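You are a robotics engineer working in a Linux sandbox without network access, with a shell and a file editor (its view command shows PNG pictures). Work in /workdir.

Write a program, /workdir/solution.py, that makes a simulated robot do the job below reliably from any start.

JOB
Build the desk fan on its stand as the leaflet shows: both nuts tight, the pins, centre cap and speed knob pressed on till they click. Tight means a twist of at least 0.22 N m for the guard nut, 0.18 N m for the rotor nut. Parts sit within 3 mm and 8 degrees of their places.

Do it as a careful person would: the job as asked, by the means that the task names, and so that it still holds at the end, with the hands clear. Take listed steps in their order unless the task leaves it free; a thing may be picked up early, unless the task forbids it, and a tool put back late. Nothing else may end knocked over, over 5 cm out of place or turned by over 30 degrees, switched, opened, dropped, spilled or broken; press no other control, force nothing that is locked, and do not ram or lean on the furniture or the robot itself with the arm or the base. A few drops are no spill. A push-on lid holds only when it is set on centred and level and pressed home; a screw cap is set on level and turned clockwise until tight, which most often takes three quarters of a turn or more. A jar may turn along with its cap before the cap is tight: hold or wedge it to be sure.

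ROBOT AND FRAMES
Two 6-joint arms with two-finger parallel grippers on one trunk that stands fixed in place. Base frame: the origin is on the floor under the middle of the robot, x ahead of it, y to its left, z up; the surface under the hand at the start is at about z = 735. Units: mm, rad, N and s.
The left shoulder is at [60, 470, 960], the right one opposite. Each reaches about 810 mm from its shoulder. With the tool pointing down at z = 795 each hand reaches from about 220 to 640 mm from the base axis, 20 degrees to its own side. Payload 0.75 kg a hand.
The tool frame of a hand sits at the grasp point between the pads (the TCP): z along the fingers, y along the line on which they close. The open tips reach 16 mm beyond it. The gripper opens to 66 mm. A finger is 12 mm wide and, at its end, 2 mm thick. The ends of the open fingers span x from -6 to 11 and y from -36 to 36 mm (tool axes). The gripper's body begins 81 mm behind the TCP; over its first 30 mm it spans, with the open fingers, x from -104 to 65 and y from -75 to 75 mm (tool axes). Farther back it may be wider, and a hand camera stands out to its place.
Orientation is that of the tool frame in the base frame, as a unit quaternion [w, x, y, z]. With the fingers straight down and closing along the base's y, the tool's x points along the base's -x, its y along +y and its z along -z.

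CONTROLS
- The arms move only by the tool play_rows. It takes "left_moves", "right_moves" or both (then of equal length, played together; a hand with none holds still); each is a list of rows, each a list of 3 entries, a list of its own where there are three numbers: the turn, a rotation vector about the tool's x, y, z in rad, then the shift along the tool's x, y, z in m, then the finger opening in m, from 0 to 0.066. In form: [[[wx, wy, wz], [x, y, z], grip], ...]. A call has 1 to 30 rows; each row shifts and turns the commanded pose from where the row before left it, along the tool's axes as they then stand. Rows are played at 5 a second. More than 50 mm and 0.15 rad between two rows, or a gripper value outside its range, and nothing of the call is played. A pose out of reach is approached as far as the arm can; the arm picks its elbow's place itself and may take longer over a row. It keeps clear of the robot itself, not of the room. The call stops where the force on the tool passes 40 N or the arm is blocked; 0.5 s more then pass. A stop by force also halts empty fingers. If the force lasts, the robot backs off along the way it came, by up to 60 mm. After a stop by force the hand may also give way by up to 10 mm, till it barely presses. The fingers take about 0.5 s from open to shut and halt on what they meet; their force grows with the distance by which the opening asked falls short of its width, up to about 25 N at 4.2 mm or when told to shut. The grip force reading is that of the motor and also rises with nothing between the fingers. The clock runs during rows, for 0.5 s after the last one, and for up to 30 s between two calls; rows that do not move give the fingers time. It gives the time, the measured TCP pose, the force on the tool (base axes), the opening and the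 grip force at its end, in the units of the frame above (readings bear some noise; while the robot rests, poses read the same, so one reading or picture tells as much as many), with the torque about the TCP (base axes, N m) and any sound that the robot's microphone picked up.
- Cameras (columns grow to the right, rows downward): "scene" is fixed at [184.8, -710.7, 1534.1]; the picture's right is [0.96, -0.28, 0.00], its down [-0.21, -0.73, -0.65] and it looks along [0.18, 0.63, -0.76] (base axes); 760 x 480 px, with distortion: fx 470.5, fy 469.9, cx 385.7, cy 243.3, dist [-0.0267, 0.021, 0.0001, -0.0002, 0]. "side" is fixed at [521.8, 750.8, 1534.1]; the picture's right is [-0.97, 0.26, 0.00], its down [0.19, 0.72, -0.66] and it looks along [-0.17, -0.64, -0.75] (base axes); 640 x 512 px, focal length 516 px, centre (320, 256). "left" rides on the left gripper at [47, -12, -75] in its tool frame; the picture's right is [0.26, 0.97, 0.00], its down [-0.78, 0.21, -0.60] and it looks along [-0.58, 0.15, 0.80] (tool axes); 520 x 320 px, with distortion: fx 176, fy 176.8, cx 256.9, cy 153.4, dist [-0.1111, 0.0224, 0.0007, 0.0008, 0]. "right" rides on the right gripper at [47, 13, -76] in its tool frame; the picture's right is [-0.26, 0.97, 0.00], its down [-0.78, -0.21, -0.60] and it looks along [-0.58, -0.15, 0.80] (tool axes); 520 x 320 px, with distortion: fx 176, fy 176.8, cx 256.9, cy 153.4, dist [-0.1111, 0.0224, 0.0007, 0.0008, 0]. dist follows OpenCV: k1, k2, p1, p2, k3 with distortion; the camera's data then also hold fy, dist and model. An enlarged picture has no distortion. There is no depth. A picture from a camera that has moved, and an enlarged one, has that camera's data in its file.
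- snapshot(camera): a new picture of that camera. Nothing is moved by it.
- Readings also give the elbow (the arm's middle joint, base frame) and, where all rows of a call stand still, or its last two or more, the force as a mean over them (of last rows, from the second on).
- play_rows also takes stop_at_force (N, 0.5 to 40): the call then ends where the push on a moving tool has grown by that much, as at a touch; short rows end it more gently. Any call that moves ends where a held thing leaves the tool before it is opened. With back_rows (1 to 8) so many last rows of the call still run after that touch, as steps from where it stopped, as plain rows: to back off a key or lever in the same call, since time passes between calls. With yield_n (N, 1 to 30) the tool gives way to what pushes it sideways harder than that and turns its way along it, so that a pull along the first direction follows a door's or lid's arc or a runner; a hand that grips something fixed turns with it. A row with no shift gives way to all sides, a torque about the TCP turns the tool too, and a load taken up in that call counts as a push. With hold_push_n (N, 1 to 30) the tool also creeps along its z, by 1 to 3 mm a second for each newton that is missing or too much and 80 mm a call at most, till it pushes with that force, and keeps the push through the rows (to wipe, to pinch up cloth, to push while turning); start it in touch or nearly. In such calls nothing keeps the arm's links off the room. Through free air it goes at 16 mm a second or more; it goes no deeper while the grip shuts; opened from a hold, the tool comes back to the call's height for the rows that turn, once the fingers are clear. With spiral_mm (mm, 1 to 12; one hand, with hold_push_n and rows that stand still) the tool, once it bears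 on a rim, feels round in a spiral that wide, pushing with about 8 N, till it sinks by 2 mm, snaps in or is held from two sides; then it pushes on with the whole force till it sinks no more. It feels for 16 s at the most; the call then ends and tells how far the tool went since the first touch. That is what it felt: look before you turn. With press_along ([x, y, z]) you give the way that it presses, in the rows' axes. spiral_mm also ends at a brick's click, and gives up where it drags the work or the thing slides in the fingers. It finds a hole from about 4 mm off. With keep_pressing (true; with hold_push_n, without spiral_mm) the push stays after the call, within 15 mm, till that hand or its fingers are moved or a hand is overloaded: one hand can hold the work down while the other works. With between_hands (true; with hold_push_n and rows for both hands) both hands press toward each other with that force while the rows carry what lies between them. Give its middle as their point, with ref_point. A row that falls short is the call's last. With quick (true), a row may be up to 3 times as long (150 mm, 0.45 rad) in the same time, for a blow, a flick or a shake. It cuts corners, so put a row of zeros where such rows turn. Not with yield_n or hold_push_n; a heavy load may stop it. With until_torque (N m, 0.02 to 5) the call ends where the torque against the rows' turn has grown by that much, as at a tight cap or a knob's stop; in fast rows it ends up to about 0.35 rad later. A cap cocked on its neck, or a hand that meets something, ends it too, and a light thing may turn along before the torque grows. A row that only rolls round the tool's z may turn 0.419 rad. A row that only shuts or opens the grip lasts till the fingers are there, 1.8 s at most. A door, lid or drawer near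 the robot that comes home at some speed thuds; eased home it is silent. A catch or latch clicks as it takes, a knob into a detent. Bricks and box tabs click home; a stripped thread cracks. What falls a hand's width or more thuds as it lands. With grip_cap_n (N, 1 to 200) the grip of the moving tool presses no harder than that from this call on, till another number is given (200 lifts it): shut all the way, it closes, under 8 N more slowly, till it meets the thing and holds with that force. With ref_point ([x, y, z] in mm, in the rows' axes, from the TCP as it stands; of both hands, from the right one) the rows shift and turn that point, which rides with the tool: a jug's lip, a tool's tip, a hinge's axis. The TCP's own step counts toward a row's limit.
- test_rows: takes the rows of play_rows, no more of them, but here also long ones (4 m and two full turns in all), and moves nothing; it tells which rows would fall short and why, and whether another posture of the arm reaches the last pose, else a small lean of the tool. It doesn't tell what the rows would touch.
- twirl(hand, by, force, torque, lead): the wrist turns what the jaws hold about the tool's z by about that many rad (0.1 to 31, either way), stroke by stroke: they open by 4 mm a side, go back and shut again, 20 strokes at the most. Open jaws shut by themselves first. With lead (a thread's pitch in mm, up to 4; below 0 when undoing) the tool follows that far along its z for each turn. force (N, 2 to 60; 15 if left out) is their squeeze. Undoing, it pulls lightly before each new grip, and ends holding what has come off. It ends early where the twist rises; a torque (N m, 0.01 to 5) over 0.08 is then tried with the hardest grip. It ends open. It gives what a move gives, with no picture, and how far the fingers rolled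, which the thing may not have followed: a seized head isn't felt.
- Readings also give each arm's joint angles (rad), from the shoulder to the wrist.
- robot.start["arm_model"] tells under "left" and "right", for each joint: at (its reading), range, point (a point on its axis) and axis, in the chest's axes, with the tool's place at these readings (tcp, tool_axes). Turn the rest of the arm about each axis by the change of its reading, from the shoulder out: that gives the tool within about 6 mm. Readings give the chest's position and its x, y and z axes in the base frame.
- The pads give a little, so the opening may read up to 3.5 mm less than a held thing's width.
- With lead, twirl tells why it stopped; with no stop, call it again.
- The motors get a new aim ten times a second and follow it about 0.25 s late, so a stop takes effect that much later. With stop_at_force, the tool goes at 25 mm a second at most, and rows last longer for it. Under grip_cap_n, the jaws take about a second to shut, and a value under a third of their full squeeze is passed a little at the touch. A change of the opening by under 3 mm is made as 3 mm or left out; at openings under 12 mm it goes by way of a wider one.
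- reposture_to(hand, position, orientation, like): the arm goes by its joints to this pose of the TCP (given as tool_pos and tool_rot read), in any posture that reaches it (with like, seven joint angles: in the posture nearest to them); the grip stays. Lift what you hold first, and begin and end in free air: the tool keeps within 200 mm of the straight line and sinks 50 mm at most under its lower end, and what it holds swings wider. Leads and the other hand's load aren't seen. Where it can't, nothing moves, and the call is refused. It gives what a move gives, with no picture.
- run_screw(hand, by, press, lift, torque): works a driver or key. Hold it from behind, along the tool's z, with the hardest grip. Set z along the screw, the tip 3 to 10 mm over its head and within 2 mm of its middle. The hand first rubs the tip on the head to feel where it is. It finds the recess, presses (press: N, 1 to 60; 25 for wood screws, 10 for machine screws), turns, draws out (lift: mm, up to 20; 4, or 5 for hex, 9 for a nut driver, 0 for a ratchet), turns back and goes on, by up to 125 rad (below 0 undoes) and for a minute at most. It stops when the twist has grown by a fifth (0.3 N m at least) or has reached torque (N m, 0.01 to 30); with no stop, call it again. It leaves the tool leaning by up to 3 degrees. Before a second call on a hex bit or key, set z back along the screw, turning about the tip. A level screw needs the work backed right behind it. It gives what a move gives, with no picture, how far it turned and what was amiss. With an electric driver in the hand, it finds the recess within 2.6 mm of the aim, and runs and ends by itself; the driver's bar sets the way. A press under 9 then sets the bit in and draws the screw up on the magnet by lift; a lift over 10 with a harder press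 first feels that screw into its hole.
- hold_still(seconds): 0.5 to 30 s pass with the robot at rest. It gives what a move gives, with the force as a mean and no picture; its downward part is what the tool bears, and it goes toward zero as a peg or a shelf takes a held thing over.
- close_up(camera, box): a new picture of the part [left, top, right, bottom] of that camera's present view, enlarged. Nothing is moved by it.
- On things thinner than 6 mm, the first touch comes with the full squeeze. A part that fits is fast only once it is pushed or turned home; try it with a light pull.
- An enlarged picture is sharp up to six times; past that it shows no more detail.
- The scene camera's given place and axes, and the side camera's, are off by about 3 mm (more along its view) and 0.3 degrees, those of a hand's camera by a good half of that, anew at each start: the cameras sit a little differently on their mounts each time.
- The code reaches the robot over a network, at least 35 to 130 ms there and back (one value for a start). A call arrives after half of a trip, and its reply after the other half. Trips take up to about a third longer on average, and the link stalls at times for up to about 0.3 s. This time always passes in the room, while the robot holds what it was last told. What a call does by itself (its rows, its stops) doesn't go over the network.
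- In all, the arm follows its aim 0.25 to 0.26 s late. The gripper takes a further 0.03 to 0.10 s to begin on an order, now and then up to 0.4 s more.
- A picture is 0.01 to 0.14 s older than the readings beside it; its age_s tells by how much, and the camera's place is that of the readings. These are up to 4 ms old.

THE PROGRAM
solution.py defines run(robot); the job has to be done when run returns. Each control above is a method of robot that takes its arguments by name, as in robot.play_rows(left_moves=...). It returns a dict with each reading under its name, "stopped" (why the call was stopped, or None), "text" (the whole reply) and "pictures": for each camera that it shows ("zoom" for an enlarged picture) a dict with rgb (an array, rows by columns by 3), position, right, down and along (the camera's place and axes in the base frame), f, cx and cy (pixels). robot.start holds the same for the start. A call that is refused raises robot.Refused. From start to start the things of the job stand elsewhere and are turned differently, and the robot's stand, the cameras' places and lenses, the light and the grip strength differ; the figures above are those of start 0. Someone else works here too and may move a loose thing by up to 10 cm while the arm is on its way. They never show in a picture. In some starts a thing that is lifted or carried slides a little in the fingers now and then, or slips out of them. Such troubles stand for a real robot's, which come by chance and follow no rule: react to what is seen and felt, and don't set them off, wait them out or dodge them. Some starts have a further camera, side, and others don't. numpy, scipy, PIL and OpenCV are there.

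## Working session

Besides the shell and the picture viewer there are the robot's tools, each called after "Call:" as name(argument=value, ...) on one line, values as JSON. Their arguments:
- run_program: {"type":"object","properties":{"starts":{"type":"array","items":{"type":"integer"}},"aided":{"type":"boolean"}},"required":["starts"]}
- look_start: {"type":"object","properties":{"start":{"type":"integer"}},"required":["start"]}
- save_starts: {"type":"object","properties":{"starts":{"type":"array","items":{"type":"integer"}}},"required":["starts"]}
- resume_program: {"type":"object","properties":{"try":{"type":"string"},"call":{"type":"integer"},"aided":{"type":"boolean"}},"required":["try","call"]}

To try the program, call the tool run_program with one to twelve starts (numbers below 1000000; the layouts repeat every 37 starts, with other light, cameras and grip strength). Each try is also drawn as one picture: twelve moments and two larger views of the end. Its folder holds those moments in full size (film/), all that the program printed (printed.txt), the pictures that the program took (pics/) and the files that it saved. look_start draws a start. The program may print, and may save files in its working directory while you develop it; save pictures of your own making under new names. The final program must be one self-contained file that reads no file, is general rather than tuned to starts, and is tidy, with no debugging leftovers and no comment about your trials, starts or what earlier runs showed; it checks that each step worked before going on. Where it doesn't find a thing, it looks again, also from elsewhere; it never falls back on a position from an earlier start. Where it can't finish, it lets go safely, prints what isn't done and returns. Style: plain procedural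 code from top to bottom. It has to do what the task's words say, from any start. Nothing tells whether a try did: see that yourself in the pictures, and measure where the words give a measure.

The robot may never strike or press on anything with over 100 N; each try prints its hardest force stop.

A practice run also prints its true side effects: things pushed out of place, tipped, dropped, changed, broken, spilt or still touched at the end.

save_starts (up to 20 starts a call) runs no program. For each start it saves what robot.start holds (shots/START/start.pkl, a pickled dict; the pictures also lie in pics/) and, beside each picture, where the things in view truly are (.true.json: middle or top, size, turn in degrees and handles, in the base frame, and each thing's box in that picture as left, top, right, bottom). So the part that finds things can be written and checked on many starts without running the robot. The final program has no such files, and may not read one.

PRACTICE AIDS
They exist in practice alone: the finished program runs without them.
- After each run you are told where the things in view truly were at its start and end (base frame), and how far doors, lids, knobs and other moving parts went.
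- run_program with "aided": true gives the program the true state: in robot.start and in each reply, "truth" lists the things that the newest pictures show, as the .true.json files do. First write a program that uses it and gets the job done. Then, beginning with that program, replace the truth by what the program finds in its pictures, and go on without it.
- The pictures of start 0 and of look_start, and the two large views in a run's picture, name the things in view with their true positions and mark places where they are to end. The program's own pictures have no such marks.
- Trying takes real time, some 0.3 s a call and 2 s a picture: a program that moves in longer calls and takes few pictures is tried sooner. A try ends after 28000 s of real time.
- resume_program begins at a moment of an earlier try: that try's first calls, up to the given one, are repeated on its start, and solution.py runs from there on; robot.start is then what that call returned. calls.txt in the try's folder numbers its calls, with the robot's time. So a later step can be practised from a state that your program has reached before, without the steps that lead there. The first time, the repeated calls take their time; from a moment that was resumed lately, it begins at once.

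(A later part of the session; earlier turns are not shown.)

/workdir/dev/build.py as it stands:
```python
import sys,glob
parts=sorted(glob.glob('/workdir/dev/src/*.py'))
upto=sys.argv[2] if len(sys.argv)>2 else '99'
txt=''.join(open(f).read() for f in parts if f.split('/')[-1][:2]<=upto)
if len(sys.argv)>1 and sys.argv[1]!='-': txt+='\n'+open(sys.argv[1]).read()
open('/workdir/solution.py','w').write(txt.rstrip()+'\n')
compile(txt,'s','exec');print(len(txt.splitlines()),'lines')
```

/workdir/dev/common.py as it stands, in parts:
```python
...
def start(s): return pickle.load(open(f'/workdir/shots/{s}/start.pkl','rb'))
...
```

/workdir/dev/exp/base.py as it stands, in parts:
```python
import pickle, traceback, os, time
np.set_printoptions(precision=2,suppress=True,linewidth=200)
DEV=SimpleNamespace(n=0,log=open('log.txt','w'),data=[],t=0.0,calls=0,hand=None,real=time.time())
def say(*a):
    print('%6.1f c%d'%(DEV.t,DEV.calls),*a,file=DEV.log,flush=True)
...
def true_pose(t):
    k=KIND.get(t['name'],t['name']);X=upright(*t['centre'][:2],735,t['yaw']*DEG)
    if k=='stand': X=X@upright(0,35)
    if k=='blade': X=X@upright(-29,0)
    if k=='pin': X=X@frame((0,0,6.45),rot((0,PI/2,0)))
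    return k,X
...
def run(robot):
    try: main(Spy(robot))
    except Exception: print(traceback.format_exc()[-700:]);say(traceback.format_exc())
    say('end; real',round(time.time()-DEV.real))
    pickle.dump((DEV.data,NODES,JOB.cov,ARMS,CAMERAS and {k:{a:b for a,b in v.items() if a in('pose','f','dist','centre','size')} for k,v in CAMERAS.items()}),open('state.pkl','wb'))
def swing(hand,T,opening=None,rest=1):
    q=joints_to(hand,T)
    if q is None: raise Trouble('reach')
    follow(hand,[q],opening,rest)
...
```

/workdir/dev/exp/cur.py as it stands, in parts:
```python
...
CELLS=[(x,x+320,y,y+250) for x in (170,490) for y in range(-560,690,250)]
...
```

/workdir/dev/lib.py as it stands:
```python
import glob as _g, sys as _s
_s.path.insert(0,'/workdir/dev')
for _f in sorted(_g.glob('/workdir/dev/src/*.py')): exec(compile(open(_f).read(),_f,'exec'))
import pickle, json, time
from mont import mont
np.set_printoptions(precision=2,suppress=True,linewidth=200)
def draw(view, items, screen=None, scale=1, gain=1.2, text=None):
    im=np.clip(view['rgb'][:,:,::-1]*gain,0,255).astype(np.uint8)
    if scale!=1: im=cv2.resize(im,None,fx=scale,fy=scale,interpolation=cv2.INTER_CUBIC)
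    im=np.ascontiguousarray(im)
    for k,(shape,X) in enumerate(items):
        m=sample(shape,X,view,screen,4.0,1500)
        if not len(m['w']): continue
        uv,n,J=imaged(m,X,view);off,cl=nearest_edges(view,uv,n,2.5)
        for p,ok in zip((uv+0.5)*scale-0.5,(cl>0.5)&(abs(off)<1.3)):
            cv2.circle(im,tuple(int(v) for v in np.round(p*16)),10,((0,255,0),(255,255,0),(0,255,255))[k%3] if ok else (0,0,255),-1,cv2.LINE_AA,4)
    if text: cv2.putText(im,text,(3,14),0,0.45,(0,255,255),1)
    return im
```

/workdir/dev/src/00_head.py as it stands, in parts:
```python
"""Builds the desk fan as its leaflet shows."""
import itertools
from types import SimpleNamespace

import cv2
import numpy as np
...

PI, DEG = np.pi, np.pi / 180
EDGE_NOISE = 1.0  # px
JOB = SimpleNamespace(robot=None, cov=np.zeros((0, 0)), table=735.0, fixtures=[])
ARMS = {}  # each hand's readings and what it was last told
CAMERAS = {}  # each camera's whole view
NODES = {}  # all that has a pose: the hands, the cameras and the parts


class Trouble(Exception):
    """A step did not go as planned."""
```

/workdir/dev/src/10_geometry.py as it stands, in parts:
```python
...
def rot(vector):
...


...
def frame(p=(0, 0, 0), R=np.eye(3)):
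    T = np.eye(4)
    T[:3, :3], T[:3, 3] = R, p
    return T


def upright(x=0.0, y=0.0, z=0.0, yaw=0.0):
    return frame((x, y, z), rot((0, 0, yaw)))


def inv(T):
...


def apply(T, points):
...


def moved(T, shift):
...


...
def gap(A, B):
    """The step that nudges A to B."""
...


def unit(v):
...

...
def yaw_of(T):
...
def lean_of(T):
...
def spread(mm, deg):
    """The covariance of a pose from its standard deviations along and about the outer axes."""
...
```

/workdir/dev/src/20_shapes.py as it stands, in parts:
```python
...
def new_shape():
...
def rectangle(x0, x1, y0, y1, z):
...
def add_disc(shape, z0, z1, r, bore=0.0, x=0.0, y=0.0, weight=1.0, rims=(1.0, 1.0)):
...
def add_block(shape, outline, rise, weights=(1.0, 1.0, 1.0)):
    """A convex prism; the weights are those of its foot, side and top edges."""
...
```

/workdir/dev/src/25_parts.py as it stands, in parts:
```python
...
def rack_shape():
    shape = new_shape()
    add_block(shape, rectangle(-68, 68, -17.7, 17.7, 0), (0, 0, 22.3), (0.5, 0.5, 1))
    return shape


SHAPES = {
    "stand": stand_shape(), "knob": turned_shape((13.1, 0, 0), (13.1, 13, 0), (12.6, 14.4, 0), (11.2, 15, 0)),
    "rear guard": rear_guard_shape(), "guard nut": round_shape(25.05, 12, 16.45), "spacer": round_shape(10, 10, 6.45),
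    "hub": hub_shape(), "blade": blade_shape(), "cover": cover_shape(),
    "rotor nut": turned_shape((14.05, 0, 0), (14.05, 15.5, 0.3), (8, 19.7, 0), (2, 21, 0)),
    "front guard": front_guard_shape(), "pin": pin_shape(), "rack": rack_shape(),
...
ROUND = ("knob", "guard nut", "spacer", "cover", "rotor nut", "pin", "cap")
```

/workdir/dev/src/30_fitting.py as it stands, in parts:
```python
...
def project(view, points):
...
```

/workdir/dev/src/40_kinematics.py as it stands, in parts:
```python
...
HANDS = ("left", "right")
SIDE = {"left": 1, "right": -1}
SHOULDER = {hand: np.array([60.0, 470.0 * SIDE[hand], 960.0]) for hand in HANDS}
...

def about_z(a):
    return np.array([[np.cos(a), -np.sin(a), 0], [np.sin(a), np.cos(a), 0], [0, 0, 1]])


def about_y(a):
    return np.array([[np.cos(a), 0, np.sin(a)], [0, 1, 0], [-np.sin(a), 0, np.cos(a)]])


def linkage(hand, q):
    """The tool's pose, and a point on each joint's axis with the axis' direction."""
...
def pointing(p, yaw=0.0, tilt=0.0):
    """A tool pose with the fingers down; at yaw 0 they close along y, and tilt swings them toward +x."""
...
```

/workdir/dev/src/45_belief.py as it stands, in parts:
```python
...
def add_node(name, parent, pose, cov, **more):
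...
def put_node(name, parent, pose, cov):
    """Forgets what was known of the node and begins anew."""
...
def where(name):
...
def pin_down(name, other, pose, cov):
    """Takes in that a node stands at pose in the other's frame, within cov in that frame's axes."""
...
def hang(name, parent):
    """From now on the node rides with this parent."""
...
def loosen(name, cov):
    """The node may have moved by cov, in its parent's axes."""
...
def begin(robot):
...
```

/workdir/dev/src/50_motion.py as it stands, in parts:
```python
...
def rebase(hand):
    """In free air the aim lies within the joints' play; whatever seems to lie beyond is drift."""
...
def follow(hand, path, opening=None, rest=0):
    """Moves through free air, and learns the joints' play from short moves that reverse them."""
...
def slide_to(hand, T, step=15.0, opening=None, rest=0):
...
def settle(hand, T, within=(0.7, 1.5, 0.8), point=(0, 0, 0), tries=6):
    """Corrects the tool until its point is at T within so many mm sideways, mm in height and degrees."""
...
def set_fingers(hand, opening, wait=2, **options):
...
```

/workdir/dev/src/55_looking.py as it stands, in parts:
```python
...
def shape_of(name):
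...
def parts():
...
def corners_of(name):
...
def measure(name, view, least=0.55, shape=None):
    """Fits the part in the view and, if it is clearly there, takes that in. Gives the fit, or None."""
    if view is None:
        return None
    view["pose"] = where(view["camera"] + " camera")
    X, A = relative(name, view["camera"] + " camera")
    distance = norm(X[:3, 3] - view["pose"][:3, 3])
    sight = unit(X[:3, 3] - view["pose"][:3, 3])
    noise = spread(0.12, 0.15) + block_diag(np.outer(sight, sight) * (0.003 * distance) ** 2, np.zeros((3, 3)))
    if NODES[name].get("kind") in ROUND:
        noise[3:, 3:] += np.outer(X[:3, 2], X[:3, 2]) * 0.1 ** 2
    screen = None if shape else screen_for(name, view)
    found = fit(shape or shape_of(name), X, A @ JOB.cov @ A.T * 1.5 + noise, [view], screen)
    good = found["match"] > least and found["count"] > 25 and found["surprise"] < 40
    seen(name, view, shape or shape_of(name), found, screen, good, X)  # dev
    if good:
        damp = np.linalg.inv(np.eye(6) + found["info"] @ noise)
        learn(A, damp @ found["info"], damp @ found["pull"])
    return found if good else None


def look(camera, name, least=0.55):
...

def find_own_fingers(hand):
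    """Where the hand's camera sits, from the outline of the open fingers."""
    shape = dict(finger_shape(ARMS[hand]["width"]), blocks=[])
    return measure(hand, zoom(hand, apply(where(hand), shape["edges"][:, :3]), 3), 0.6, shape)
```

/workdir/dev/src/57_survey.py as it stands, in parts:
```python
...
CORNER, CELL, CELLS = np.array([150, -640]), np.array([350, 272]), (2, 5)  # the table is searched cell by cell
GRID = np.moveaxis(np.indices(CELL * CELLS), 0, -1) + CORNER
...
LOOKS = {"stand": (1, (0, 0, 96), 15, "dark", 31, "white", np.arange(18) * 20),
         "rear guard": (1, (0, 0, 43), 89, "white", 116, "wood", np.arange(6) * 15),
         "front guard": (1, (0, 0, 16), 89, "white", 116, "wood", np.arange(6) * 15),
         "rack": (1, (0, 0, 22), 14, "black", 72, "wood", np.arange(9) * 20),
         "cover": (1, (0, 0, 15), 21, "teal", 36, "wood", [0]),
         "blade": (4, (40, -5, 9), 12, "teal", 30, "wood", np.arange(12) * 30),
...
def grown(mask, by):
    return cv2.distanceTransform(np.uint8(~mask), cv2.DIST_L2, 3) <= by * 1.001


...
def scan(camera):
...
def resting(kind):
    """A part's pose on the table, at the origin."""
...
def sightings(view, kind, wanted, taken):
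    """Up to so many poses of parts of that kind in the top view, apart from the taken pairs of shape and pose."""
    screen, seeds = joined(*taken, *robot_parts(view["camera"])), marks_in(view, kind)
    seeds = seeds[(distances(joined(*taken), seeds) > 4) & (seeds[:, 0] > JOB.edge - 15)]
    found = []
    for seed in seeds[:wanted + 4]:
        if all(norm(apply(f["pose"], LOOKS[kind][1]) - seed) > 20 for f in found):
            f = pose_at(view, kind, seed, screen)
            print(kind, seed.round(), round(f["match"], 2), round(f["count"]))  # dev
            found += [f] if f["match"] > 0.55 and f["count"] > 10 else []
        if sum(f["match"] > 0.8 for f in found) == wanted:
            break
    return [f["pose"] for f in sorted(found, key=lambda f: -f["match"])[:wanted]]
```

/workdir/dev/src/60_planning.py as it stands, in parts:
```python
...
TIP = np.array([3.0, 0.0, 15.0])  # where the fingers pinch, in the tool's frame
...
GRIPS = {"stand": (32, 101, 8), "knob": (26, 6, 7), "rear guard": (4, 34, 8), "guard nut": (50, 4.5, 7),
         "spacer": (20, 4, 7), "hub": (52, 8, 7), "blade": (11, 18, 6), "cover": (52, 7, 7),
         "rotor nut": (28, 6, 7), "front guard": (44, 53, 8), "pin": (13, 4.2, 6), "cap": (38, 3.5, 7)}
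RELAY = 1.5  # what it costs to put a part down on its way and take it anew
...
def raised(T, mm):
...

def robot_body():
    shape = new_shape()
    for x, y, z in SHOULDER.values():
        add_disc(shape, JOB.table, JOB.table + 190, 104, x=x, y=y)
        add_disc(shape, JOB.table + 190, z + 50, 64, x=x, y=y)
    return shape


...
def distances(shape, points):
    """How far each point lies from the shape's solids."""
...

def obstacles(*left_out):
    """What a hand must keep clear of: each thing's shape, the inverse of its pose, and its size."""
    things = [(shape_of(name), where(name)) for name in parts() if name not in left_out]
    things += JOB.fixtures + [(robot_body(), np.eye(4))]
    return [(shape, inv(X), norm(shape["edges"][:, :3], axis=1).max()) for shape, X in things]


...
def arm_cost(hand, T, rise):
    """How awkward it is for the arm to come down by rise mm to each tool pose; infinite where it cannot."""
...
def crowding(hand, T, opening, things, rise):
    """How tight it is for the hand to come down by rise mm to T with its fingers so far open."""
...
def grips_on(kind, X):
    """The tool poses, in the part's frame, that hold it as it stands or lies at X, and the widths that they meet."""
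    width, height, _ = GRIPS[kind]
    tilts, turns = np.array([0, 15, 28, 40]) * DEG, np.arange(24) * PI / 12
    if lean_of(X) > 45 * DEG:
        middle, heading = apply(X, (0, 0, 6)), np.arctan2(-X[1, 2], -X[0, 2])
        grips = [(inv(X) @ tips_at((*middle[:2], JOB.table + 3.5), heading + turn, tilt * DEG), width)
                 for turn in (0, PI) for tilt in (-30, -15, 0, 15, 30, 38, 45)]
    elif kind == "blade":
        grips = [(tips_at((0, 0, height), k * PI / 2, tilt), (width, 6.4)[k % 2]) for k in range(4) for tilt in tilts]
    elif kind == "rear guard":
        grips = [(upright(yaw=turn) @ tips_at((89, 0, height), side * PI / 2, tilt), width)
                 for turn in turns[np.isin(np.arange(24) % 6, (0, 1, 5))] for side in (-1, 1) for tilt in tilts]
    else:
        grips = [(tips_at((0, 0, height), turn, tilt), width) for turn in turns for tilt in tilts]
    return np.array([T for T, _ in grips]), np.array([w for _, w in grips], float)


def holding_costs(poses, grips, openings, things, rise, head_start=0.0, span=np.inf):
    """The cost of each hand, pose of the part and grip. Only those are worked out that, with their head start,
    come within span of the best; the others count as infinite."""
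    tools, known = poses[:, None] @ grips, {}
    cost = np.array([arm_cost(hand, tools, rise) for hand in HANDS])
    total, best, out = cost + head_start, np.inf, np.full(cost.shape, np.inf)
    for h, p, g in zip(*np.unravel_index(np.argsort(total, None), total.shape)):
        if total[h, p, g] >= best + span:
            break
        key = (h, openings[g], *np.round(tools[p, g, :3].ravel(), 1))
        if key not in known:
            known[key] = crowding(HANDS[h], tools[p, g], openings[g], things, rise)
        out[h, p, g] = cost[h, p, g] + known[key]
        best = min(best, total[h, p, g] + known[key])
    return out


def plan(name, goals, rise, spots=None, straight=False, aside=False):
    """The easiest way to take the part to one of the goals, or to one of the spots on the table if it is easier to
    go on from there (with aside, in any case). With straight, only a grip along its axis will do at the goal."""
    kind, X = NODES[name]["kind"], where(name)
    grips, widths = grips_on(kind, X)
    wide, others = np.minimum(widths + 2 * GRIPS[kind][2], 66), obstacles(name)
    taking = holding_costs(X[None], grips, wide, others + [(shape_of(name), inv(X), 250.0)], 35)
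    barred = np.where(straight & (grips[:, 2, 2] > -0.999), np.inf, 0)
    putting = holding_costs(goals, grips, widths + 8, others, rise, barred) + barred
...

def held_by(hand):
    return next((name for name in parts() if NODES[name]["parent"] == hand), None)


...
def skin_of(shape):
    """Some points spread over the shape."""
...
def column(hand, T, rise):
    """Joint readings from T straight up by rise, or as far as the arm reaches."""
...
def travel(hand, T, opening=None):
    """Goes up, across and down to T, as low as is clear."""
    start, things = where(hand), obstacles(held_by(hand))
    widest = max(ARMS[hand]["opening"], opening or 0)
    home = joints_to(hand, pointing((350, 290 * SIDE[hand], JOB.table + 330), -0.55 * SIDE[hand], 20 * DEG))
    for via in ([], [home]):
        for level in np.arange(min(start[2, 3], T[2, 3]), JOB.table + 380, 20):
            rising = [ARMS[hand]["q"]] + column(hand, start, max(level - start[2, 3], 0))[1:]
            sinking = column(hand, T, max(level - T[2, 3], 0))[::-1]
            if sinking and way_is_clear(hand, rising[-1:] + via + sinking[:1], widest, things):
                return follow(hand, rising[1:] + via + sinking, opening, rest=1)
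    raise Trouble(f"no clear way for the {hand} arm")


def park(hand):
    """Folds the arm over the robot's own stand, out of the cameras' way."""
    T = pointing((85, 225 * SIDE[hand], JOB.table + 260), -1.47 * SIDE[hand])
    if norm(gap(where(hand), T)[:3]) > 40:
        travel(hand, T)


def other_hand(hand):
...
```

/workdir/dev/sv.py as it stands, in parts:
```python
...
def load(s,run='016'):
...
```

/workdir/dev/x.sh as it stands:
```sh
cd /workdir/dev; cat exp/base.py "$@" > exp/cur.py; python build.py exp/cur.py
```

```bash
cd /workdir/dev; cat exp/e5.py | head -24; python - <<'E'
def sub(f,a,b):
    f='src/'+f;s=open(f).read(); assert a in s,(f,a); open(f,'w').write(s.replace(a,b,1))
sub('10_geometry.py','''    T = np.eye(4)
    T[:3, :3], T[:3, 3] = R, p
    return T


def upright(x=0.0, y=0.0, z=0.0, yaw=0.0):
    return frame((x, y, z), rot((0, 0, yaw)))
''','''    T = np.zeros((*np.shape(p)[:-1], 4, 4))
    T[..., :3, :3], T[..., :3, 3], T[..., 3, 3] = R, p, 1
    return T


def about_z(a):
    c, s, o = np.cos(a), np.sin(a), np.zeros_like(a)
    return np.array([[c, s, o], [-s, c, o], [o, o, o + 1]]).T


def about_y(a):
    return np.array([[np.cos(a), 0, np.sin(a)], [0, 1, 0], [-np.sin(a), 0, np.cos(a)]])


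def upright(x=0.0, y=0.0, z=0.0, yaw=0.0):
    return frame((x, y, z), about_z(yaw))
''')
sub('40_kinematics.py','''def about_z(a):
    return np.array([[np.cos(a), -np.sin(a), 0], [np.sin(a), np.cos(a), 0], [0, 0, 1]])


def about_y(a):
    return np.array([[np.cos(a), 0, np.sin(a)], [0, 1, 0], [-np.sin(a), 0, np.cos(a)]])


''','')
sub('25_parts.py','''    add_block(shape, rectangle(-68, 68, -17.7, 17.7, 0), (0, 0, 22.3), (0.5, 0.5, 1))
''','''    add_block(shape, rectangle(-68, 68, -17.7, 17.7, 0), (0, 0, 22.3), (1e-3, 0, 0.5))
    shape["body"] = shape["edges"][:, :3]
''')
sub('00_head.py','table=735.0, fixtures=[])','table=735.0, edge=150.0, ground=None, walls=[], planned=[])')
sub('55_looking.py','''    noise = spread(0.12, 0.15) + block_diag(np.outer(sight, sight) * (0.003 * distance) ** 2, np.zeros((3, 3)))
''','''    size = np.ptp((shape or shape_of(name))["edges"][:, :3], axis=0).max()
    noise = spread(0.12, max(0.15, 20 / size))
    noise[:3, :3] += np.outer(sight, sight) * (max(0.003, 0.25 / size) * distance) ** 2
''')
sub('55_looking.py','''def find_own_fingers''','''def fixed_cameras():
    return [camera for camera in CAMERAS if camera not in HANDS]


def find_own_fingers''')
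sub('60_planning.py','''def robot_body():
    shape = new_shape()
    for x, y, z in SHOULDER.values():
        add_disc(shape, JOB.table, JOB.table + 190, 104, x=x, y=y)
        add_disc(shape, JOB.table + 190, z + 50, 64, x=x, y=y)
    return shape
''','''def robot_body(hand):
    """The arm's own foot, and the place where the other arm is parked."""
    shape, (x, y, z) = new_shape(), SHOULDER[hand]
    add_disc(shape, JOB.table, JOB.table + 190, 104, x=x, y=y)
    add_disc(shape, JOB.table + 190, z + 50, 64, x=x, y=y)
    add_block(shape, rectangle(-50, 150, -y * 0.25, -y, JOB.table + 240), (0, 0, 330))
    return shape
''')
sub('60_planning.py','''def obstacles(*left_out):
    """What a hand must keep clear of: each thing's shape, the inverse of its pose, and its size."""
    things = [(shape_of(name), where(name)) for name in parts() if name not in left_out]
    things += JOB.fixtures + [(robot_body(), np.eye(4))]
    return [(shape, inv(X), norm(shape["edges"][:, :3], axis=1).max()) for shape, X in things]
''','''def standing(*left_out):
    """The pairs of shape and pose of all things in the room."""
    return [(shape_of(name), where(name)) for name in parts() if name not in left_out] + JOB.walls


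def obstacles(hand, things):
    """What the hand must keep clear of: each thing's shape, the inverse of its pose, and its size."""
    return [(shape, inv(X), norm(shape["edges"][:, :3], axis=1).max())
            for shape, X in things + [(robot_body(hand), np.eye(4))]]
''')
sub('60_planning.py','''    tools, known = poses[:, None] @ grips, {}
''','''    tools, known, things = poses[:, None] @ grips, {}, [obstacles(hand, things) for hand in HANDS]
''')
sub('60_planning.py','openings[g], things, rise)\n        out','openings[g], things[h], rise)\n        out')
sub('60_planning.py','where(hand), obstacles(held_by(hand))','where(hand), obstacles(hand, standing(held_by(hand)))')
sub('60_planning.py','pointing((85, 225 * SIDE[hand], JOB.table + 260), -1.47 * SIDE[hand])','pointing((60, 240 * SIDE[hand], JOB.table + 260), -PI / 2 * SIDE[hand])')
s=open('src/60_planning.py').read()
a=s.index('def plan(');b=s.index('def held_by')
s=s[:a]+'''def taking_costs(name, things):
    """The grips on the part, their widths, the openings for them, and the cost of each hand and grip."""
    kind, X = NODES[name]["kind"], where(name)
    grips, widths = grips_on(kind, X)
    openings = np.minimum(widths + 2 * GRIPS[kind][2], 66)
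    return grips, widths, openings, holding_costs(X[None], grips, openings, things + [(shape_of(name), X)], 35)


def footprint(shape, X):
    """The outline of a thing on the table's map."""
    return cv2.convexHull(np.int32(apply(X, shape["edges"][:, :3])[:, 1::-1] - CORNER[::-1]))


def free_spots(name):
    """Poses in which the part could stand elsewhere on the table, and what each adds to the cost."""
    free, X = JOB.ground.copy(), where(name)
    for shape, Y in standing(name) + JOB.planned:
        cv2.fillConvexPoly(free, footprint(shape, Y), 0)
    (v, u), radius = cv2.minEnclosingCircle(footprint(shape_of(name), X))
    middle = np.r_[CORNER + (u, v), 0]
    room = cv2.distanceTransform(free, cv2.DIST_L2, 3)[::25, ::25] - radius
    places, room = np.c_[GRID[::25, ::25][room > 14], np.zeros((room > 14).sum())], room[room > 14]
    turns = np.array([upright(yaw=k * PI / 6) @ moved(X, -middle) for k in range(12)])
    detour = 0.001 * norm(places - middle, axis=1) + 0.02 * np.maximum(40 - room, 0)
    return (frame(places)[:, None] @ turns).reshape(-1, 4, 4), np.repeat(detour, len(turns))


def plan(name, goals, rise, straight=False, aside=False, relay=RELAY):
    """The easiest way to take the part to one of the goals, or to a spot on the table if it is easier to go on
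    from there (with aside, in any case). With straight, only a grip along its axis will do at the goal."""
    others = standing(name)
    grips, widths, openings, taking = taking_costs(name, others)
    barred = np.where(straight & (grips[:, 2, 2] > -0.999), np.inf, 0)
    putting = holding_costs(goals, grips, widths + 8, [] if aside else others, rise, barred, 4) + barred

    def best_of(total, poses, final):
        h, p, g = np.unravel_index(total.argmin(), total.shape)
        return {"cost": total.min(), "hand": HANDS[h], "grip": grips[g], "width": widths[g], "opening": openings[g],
                "goal": poses[p], "index": p, "final": final}

    best, onward = best_of(taking + putting + (np.inf if aside else 0), goals, True), putting.min(1, keepdims=True)
    if best["cost"] <= taking.min() + onward.min() + relay:
        return best
    spots, detour = free_spots(name)
    reach = np.array([arm_cost(hand, spots[:, None] @ grips, 35) for hand in HANDS])
    least = (taking + reach).min((0, 2)) + (reach + onward).min((0, 2)) + detour + relay
    for k in np.argsort(least)[:150]:
        if least[k] + 0.2 >= best["cost"]:
            break
        second = holding_costs(spots[k:k + 1], grips, openings, others + JOB.planned, 35, onward, 0) + onward
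        first = holding_costs(spots[k:k + 1], grips, openings, others, 35, taking + second.min(), 0) + taking
        best = min(best, best_of(first + second.min() + detour[k] + relay, spots[k:k + 1], False),
                   key=lambda way: way["cost"])
    return best


'''+s[b:]
open('src/60_planning.py','w').write(s)
E
cat > src/65_finding.py <<'E'
# ---------------------------------------------------------------- surveying the table

ON_TABLE = spread((1e3, 1e3, 0.1), (0.05, 0.05, 1e3))
PATROL = ((400, -0.95), (380, -0.45), (260, -0.2), (470, -0.7), (470, -0.2), (330, 0.15), (300, -1.1))


def names_of(kind):
    count = LOOKS[kind][0]
    return [kind] if count == 1 else [f"{kind} {k + 1}" for k in range(count)]


def rest_on_table(name):
    """Takes in that the part rests on the table."""
    X, rest = where(name), resting(NODES[name]["kind"])
    axis = unit(X[:3, 2] * [1, 1, 0]) if lean_of(rest) > 1 else np.array([0, 0, 1.0])
    pose = frame((*X[:2, 3], rest[2, 3]), rot(np.cross(X[:3, 2], axis)) @ X[:3, :3])
    pin_down(name, None, pose, spread((1e3, 1e3, 0.2), (2, 2, 1e3)) if lean_of(rest) > 1 else ON_TABLE)


def spotted(name, kind, X, camera):
    """Takes in that the camera has shown the part at X."""
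    eye = where(camera + " camera")
    sight = unit(apply(inv(eye), X[:3, 3]))
    cov = spread(1.5, 5)
    cov[:3, :3] += np.outer(sight, sight) * 20 ** 2
    if name not in NODES:
        add_node(name, None, X, cov, kind=kind)
    put_node(name, camera + " camera", inv(eye) @ X, cov)
    hang(name, None)
    rest_on_table(name)


def top_views():
    """Views of the table, first from the fixed cameras and then from the hands; the arms keep out of them."""
    for hand in HANDS:
        park(hand)
    for camera in fixed_cameras():
        yield scan(camera)
    for (radius, heading), hand in itertools.product(PATROL, HANDS):
        heading *= SIDE[hand]
        park(other_hand(hand))
        travel(hand, pointing(apply(upright(*SHOULDER[hand][:2], JOB.table, heading), (radius, 0, 250)), heading), 66)
        yield scan(hand)


def find(names):
    """Searches the table for these parts, from as many places as it takes. Gives those that it did not find."""
    missing = list(names)
    for view in top_views():
        for kind in LOOKS:
            wanted = [name for name in names_of(kind) if name in missing]
            taken = [(shape_of(name), where(name)) for name in parts() if name not in missing]
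            for name, X in zip(wanted, sightings(view, kind, len(wanted), taken) if wanted else ()):
                spotted(name, kind, X, view["camera"])
                missing.remove(name)
        if not missing:
            break
    return missing


def calibrate(hand):
    """Learns how the arm's readings err, by looking at the stand and the guards from several postures."""
    park(other_hand(hand))
    for name, turn, height in (("stand", 0.5, 220), ("stand", -0.5, 280), ("guard", 0.0, 160)):
        if name == "guard":
            name = min(("rear guard", "front guard"), key=lambda n: norm(where(n)[:3, 3] - SHOULDER[hand]))
        target = where(name)[:3, 3]
        heading = np.arctan2(*(target - SHOULDER[hand])[1::-1]) + turn
        poses = [pointing(apply(upright(*target, heading), (-back, 0, height)), heading, tilt * DEG)
                 for back, tilt in ((90, 0), (140, 10), (200, 15), (270, 25), (340, 30))]
        things = obstacles(hand, standing())
        for T in poses:
            if arm_cost(hand, T, 0) < 1.5 and crowding(hand, T, 66, things, 0) < 0.1:
                travel(hand, T)
                for large in (name, *sorted({"stand", "rear guard", "front guard"} - {name})):
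                    look(hand, large)
                break


def map_ground(view):
    """Notes where the table is bare or has only parts on it, and the leaflet's board behind them."""
    free = np.uint8(view["wood"])
    depth = free.mean(1)
    first = int(np.argmax(depth > 0.5 * depth.max()))
    for name in parts():
        outline = cv2.convexHull(np.int32(project(view, corners_of(name))))
        cv2.fillConvexPoly(free, outline, 1)
        cv2.polylines(free, [outline], True, 1, 14)
    free = cv2.medianBlur(free, 5)
    free[:first] = 0
    JOB.edge, JOB.ground = CORNER[0] + first, free
    bulky = cv2.morphologyEx(np.uint8(view["rgb"][..., 0] > 0) - free == 1 if False else
                             np.uint8((view["rgb"][..., 0] > 0) & (free == 0)), cv2.MORPH_OPEN, np.ones((25, 25)))
    behind = bulky[first + 300:, ::20]
    foot = np.where(behind.any(0) & (free[first:first + 300, ::20].mean(0) > 0.5), behind.argmax(0), np.nan)
    for k in np.flatnonzero(abs(np.diff(foot)) < 8):
        wall = new_shape()
        add_block(wall, rectangle(0, 20, -5, 25, 0), (70, 0, 290))
        JOB.walls.append((wall, upright(JOB.edge + 300 + foot[k:k + 2].min(), CORNER[1] + 20 * k, JOB.table)))


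def survey():
    for hand in HANDS:
        find_own_fingers(hand)
    large = ["stand", "rear guard", "front guard"]
    missing = find(large)
    if missing:
        raise Trouble("could not find the " + ", ".join(missing))
    for camera, name in itertools.product(fixed_cameras(), large):
        look(camera, name)
    for hand in HANDS:
        calibrate(hand)
    missing = find([name for kind in LOOKS for name in names_of(kind) if name not in large])
    for hand in HANDS:
        park(hand)
    map_ground(scan("scene"))
    return missing


E
python - <<'E'
f='/workdir/dev/src/65_finding.py';s=open(f).read()
s=s.replace('''np.uint8(view["rgb"][..., 0] > 0) - free == 1 if False else
                             np.uint8''','np.uint8')
open(f,'w').write(s)
E
sed -i 's/            print(kind, seed.round(), round(f\["match"\], 2), round(f\["count"\]))  # dev/            say("  seed", kind, seed.round(), round(f["match"], 2), round(f["count"]))  # dev/' src/57_survey.py; echo 'def say(*a): print(*a)
def seen(*a): pass' >> lib.py
```

```text
def main(robot):
    begin(robot);from_truth(robot.start['truth']);h='left'
    for k in HANDS: find_own_fingers(k)
    swing('right',pointing([250,-500,1000]))
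    S=lambda z,yaw=0: where('stand')@upright(0,0,z,yaw)
    # stand by the collar, closing along the stand's y
    yaw=azimuth(h,S(0)[:3,3]);yaw+=wrap(yaw_of(S(0))-yaw,PI)
    pick(h,'stand',lambda:tips(S(100.5)[:3,3],yaw),50,lift=0)
    T=where(h)
    for dz in (5,10,20,30):
        push_to(h,up(T,dz),rest=3);state(h,'lift %d'%dz);loosen('stand',spread(3,3));look(h,'stand');look('scene','stand');say(rel('stand',None));photo('scene',S(60)[:3,3],140)
    push_to(h,moved(T,[60,0,30]),10,rest=2);state(h,'carry');loosen('stand',spread(3,3));look(h,'stand');look('scene','stand');say(rel('stand',None))
    push_to(h,moved(T,[60,0,0]),5,rest=2);state(h,'down');release(h,'stand',None,15)
    loosen('stand',spread(3,3));pin_down('stand',None,upright(*where('stand')[:2,3],735,yaw_of(where('stand'))),spread((50,50,0.1),(0.05,0.05,50)))
    slide_to(h,up(where(h),80));look(h,'stand');say(rel('stand',None))
    # rear guard by the rim
    n='rear guard';X=where(n);a=azimuth(h,X[:3,3]);k=np.round((a+PI-yaw_of(X))/(PI/2))*PI/2
    def g():
        X=where(n)@upright(yaw=k);p=apply(X,(89,0,33));y=yaw_of(X)+PI/2;return tips(p,a+wrap(y-a,PI))
    pick(h,n,g,24)
    photo('scene',where(n)[:3,3],130);photo('side',where(n)[:3,3],130)
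    slide_to(h,up(where(h),60),8,rest=4);loosen(n,spread((1,1,1),(3,3,2)));look(h,n);look('scene',n);say(rel(n,h));photo('scene',where(n)[:3,3],130)
```

```bash
cd /workdir/dev; python - <<'E'
def sub(f,a,b):
    f='src/'+f;s=open(f).read(); assert a in s,(f,a); open(f,'w').write(s.replace(a,b,1))
sub('60_planning.py','apply(X, (0, 0, 6)), np.arctan2','apply(X, (0, 0, 7)), np.arctan2')
sub('60_planning.py','(-30, -15, 0, 15, 30, 38, 45)','(-36, -28, -15, 0, 15, 28, 36, 45)')
E
cat > src/70_handling.py <<'E'
# ---------------------------------------------------------------- taking parts and putting them down

def check_load(hand, name):
    """Looks how the part sits in the fingers now."""
    for mm, deg in ((0.6, 1), (2.5, 5), (5, 12)):
        loosen(name, spread((mm, 0.1, mm), (deg / 4, deg, deg / 4)))
        if look(hand, name):
            return
    raise Trouble(f"the {name} is not in the hand as it should be")


def lift(hand, height):
    """Raises the hand by so much, also against a load that the soft joints give way to."""
    goal = raised(where(hand), height)
    for _ in range(4):
        slide_to(hand, goal, 8, rest=1)
        if goal[2, 3] - where(hand)[2, 3] < 6:
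            break


def take(name, way):
    hand, grip = way["hand"], way["grip"]
    park(other_hand(hand))
    hover = max(35, corners_of(name)[:, 2].max() - apply(where(name) @ grip, TIP)[2] + 12)
    travel(hand, raised(where(name) @ grip, hover), way["opening"])
    loosen(name, spread((1.5, 1.5, 0), (0, 0, 5 * (NODES[name]["kind"] in ("pin", "blade", "hub")))))
    if not look(hand, name):
        raise Trouble(f"the {name} is not where it was")
    slide_to(hand, raised(where(name) @ grip, hover - 22), 8, rest=1)
    look(hand, name)
    slide_to(hand, where(name) @ grip, 5)
    settle(hand, where(name) @ grip, (1.2, 1.0, 1.5), TIP, 4)
    set_fingers(hand, 0, 4)
    say("grip", name, ARMS[hand]["width"], gap(where(hand), where(name) @ grip)[:3])  # dev
    if not -4.5 < ARMS[hand]["width"] - way["width"] < 2 or ARMS[hand]["width"] < 1:
        raise Trouble(f"the fingers did not close on the {name}")
    hang(name, hand)
    loosen(name, spread((0.7, 2, 0.4), (2, 1, 3)))
    lift(hand, 25)
    check_load(hand, name)


def let_go(hand, name, parent, by=10):
    """Opens the fingers by so much and draws the hand up from the part, which stays with parent."""
    set_fingers(hand, min(ARMS[hand]["width"] + by, 66), 3)
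    hang(name, parent)
    loosen(name, spread(1.2, 2))
    rebase(hand)
    rise = max(corners_of(name)[:, 2].max() - apply(where(hand), TIP)[2], 0) + 22
    follow(hand, column(hand, where(hand), rise)[1:], rest=1)


def put_down(hand, name, X):
    travel(hand, raised(X @ inv(NODES[name]["pose"]), 18))
    check_load(hand, name)
    for _ in range(4):
        slide_to(hand, raised(X @ inv(NODES[name]["pose"]), -1.5), 4, rest=1)
        if where(name)[2, 3] - X[2, 3] < 0.7:
            break
    if name == "stand":
        slide_to(hand, raised(where(hand), -10), 4, rest=1)
    let_go(hand, name, None)
    rest_on_table(name)
    look(hand, name)


def fetch(name, goals, rise, straight=False):
    """Gets the part into a hand that can take it to one of the goals, by way of the table if need be."""
    for k in range(4):
        way = plan(name, goals, rise, straight, relay=RELAY * (1 + k))
        say("PLAN", name, way["hand"], "cost %.2f" % way["cost"], way["final"], way["goal"][:3, 3].round(), "tilt", (np.arccos(-np.array([(where(name) @ way["grip"])[2, 2], (way["goal"] @ way["grip"])[2, 2]])) / DEG).round())  # dev
        if way["cost"] == np.inf:
            break
        take(name, way)
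        if way["final"]:
            return way
        put_down(way["hand"], name, way["goal"])
    raise Trouble(f"no way to bring the {name} to its place")


E
cat > src/75_site.py <<'E'
# ---------------------------------------------------------------- a place to build in

POST, LUG = (0, -112.1), 100.0
# kind: its height on the stand
SEATS = {"knob": 19.6, "rear guard": 94.4, "guard nut": 98, "spacer": 109.5, "hub": 119.5, "blade": 123.4,
         "cover": 137.5, "rotor nut": 152.5, "front guard": 134, "pin": 145, "cap": 194.5}


def seats_for(kind):
    """Every pose, in the stand's frame, that a part of this kind may have on the fan."""
    quarters = np.array([upright(yaw=k * PI / 2) for k in range(4)])
    spins = np.array([upright(z=SEATS[kind], yaw=k * PI / 12) for k in range(24)])
    if kind == "pin":
        return (quarters[:, None] @ upright(yaw=PI / 4) @ upright(LUG) @ spins).reshape(-1, 4, 4)
    if kind in ROUND:
        return upright(*POST) @ spins if kind == "knob" else spins
    return quarters @ upright(17 * (kind == "blade"), 0, SEATS[kind])


def reach_costs(points, tilts=(0, 15, 28, 40), rise=35):
    """For each hand, how awkward it is to bring the fingertips to the points."""
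    return np.array([np.min([arm_cost(hand, pointing(points + (0, 0, 15), np.arctan2(*(points - SHOULDER[hand]).T[1::-1]),
                                                     tilt * DEG), rise) for tilt in tilts], 0) for hand in HANDS])


def loose_parts():
    return [name for name in parts() if NODES[name]["parent"] is None and name not in ("stand", "rack")]


def site_costs(sites):
    """How hard it is to build the fan with its stand at each of these poses."""
    def at(x, y, z):
        return (sites @ (x, y, z, 1))[:, :3]

    lugs = [np.array([np.min([arm_cost(hand, pointing(at(LUG * np.cos(a), LUG * np.sin(a), 160), yaws + a + turn,
                                                      -45 * DEG), 30) for turn in np.arange(-2, 3) * 25 * DEG], 0)
                      for hand in HANDS]) for yaws in [np.arctan2(sites[:, 1, 0], sites[:, 0, 0])]
            for a in np.arange(1, 8, 2) * PI / 4]
    placing = {"knob": reach_costs(at(*POST, 25), (0, 15)), "guard nut": 3 * reach_costs(at(0, 0, 102), (0,), 90),
               "rotor nut": 3 * reach_costs(at(0, 0, 158), (0,), 40), "pin": np.mean(np.min(lugs, 1), 0) + np.zeros((2, 1))}
    on_shaft, total, back = 1.5 * reach_costs(at(0, 0, 130), rise=70), 0, np.linalg.inv(sites)
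    for name in loose_parts():
        kind, outline = NODES[name]["kind"], apply(where(name), skin_of(shape_of(name))[::8])
        taking = reach_costs(outline.mean(0, keepdims=True))
        near = back[:, :2] @ np.c_[outline, np.ones(len(outline))].T
        under = ((abs(near[:, 0]) < 85) & (abs(near[:, 1] + 35) < 118)).any(1)
        beside = norm(back[:, :2] @ (*outline.mean(0), 1), axis=1) < 165 * (kind not in ("knob", "rear guard"))
        in_the_way = (under | beside) * RELAY * (4 if "guard" in kind.split()[1:] else 1)
        total = total + (placing.get(kind, on_shaft) + np.maximum(np.minimum(taking - taking.min(), RELAY), in_the_way)).min(0)
    return total


def choose_site():
    """Where the stand should be: where it is, unless another place is much easier."""
    here = where("stand")
    x, y, yaw = np.mgrid[JOB.edge + 55:600:20, -280:281:20, 0:2 * PI - 0.01:PI / 12].reshape(3, -1)
    sites = frame(np.c_[x, y, 0 * x + JOB.table], about_z(yaw))
    free = JOB.ground.copy()
    if "rack" in NODES:
        cv2.fillConvexPoly(free, footprint(SHAPES["rack"], where("rack")), 0)
    foot = np.c_[SHAPES["stand"]["edges"][:20, :3], np.ones(20)]
    u, v = np.clip(np.int32(sites[:, :2] @ foot.T - CORNER[:, None]), 0, (CELL * CELLS - 1)[:, None]).transpose(1, 0, 2)
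    sites = np.r_[[here], sites[(cv2.distanceTransform(free, cv2.DIST_L2, 3)[u, v] > 6).all(1)]]
    cost = site_costs(sites) + 4 * (np.arange(len(sites)) > 0) + 0.003 * norm(sites[:, :3, 3] - here[:3, 3], axis=1)
    grips, _, _, taking = taking_costs("stand", standing("stand"))
    best = np.argsort(cost)[:400]
    carrying = np.array([arm_cost(hand, sites[best, None] @ grips, 60) for hand in HANDS]) + taking
    choice = best[np.argmin(cost[best] + carrying.min((0, 2)) * (best > 0))]
    say("SITE", sites[choice][:2, 3], yaw_of(sites[choice]) / DEG, "cost", cost[choice], "here", cost[0], "best", cost.min(), carrying.min((0, 2))[best == choice])  # dev
    return sites[choice], choice > 0


def in_the_way(name, planned):
    """Whether the part stands where the planned things are to be, or could not be taken from beside them."""
    skin = apply(where(name), skin_of(shape_of(name)))
    low = np.r_[skin, skin * (1, 1, 0) + (0, 0, JOB.table + 10)]
    if min(distances(shape, apply(inv(X), low)).min() for shape, X in planned) < 12:
        return True
    return taking_costs(name, standing(name, "stand") + planned)[3].min() > taking_costs(name, [])[3].min() + 3


def put_aside(name, site):
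    kind = NODES[name]["kind"]
    way = plan(name, site @ seats_for(kind), 60, kind.endswith("nut"), aside=True)
    say("ASIDE", name, way["hand"], "cost %.2f" % way["cost"], way["goal"][:3, 3].round())  # dev
    if way["cost"] == np.inf:
        raise Trouble(f"no way to put the {name} aside")
    take(name, way)
    put_down(way["hand"], name, way["goal"])


def make_room(site, planned, names):
    for name in sorted(names, key=lambda n: norm(where(n)[:3, 3] - site[:3, 3])):
        if in_the_way(name, planned):
            put_aside(name, site)


def plan_fan(site):
    JOB.planned = [(SHAPES["stand"], site)] + [(SHAPES[kind], site @ seats_for(kind)[0])
                                               for kind in ("rear guard", "front guard")]


def place_stand():
    site, elsewhere = choose_site()
    plan_fan(site)
    if elsewhere:
        make_room(site, JOB.planned[:1], loose_parts())
        way = fetch("stand", site[None], 40)
        put_down(way["hand"], "stand", site)
        for camera in fixed_cameras():
            look(camera, "stand")
        plan_fan(where("stand"))


E
python - <<'E'
s=open('/workdir/dev/exp/base.py').read()
s=s.replace('''def swing(''','''def checkpoint(tag):
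    cams={k:{a:b for a,b in v.items() if a in('pose','f','dist','centre','size')} for k,v in CAMERAS.items()}
    job={k:v for k,v in vars(JOB).items() if k!='robot'}
    with gzip.open('ck_%s.pkl.gz'%tag.replace(' ','_'),'wb') as f: pickle.dump((NODES,ARMS,cams,job,DEV.calls,DEV.t),f)
    say('CHECKPOINT',tag,'real',round(time.time()-DEV.real))
def restore(robot,path):
    n,a,c,job,DEV.calls,DEV.t=pickle.load(gzip.open(path));NODES.update(n);ARMS.update(a);CAMERAS.update(c);vars(JOB).update(job);JOB.robot=robot
def swing(''').replace('import pickle,','import gzip, pickle,')
s=s.replace("    pickle.dump((DEV.data","    pickle.dump((DEV.data")
open('/workdir/dev/exp/base.py','w').write(s)
E
cat > exp/e9.py <<'E'
def main(robot):
    print(os.getcwd(),os.path.exists('/workdir/dev/lib.py'))
    begin(robot);say('missing',survey());checkpoint('survey')
    for t in robot.start['truth']:
        k,X=true_pose(t);d,n=min((norm(where(n)[:2,3]-X[:2,3]),n) for n in parts() if NODES[n]['kind']==k);say(n,(where(n)-X)[:3,3])
    place_stand();checkpoint('stand')
E
./x.sh exp/e9.py
```

```text
1691 lines
```

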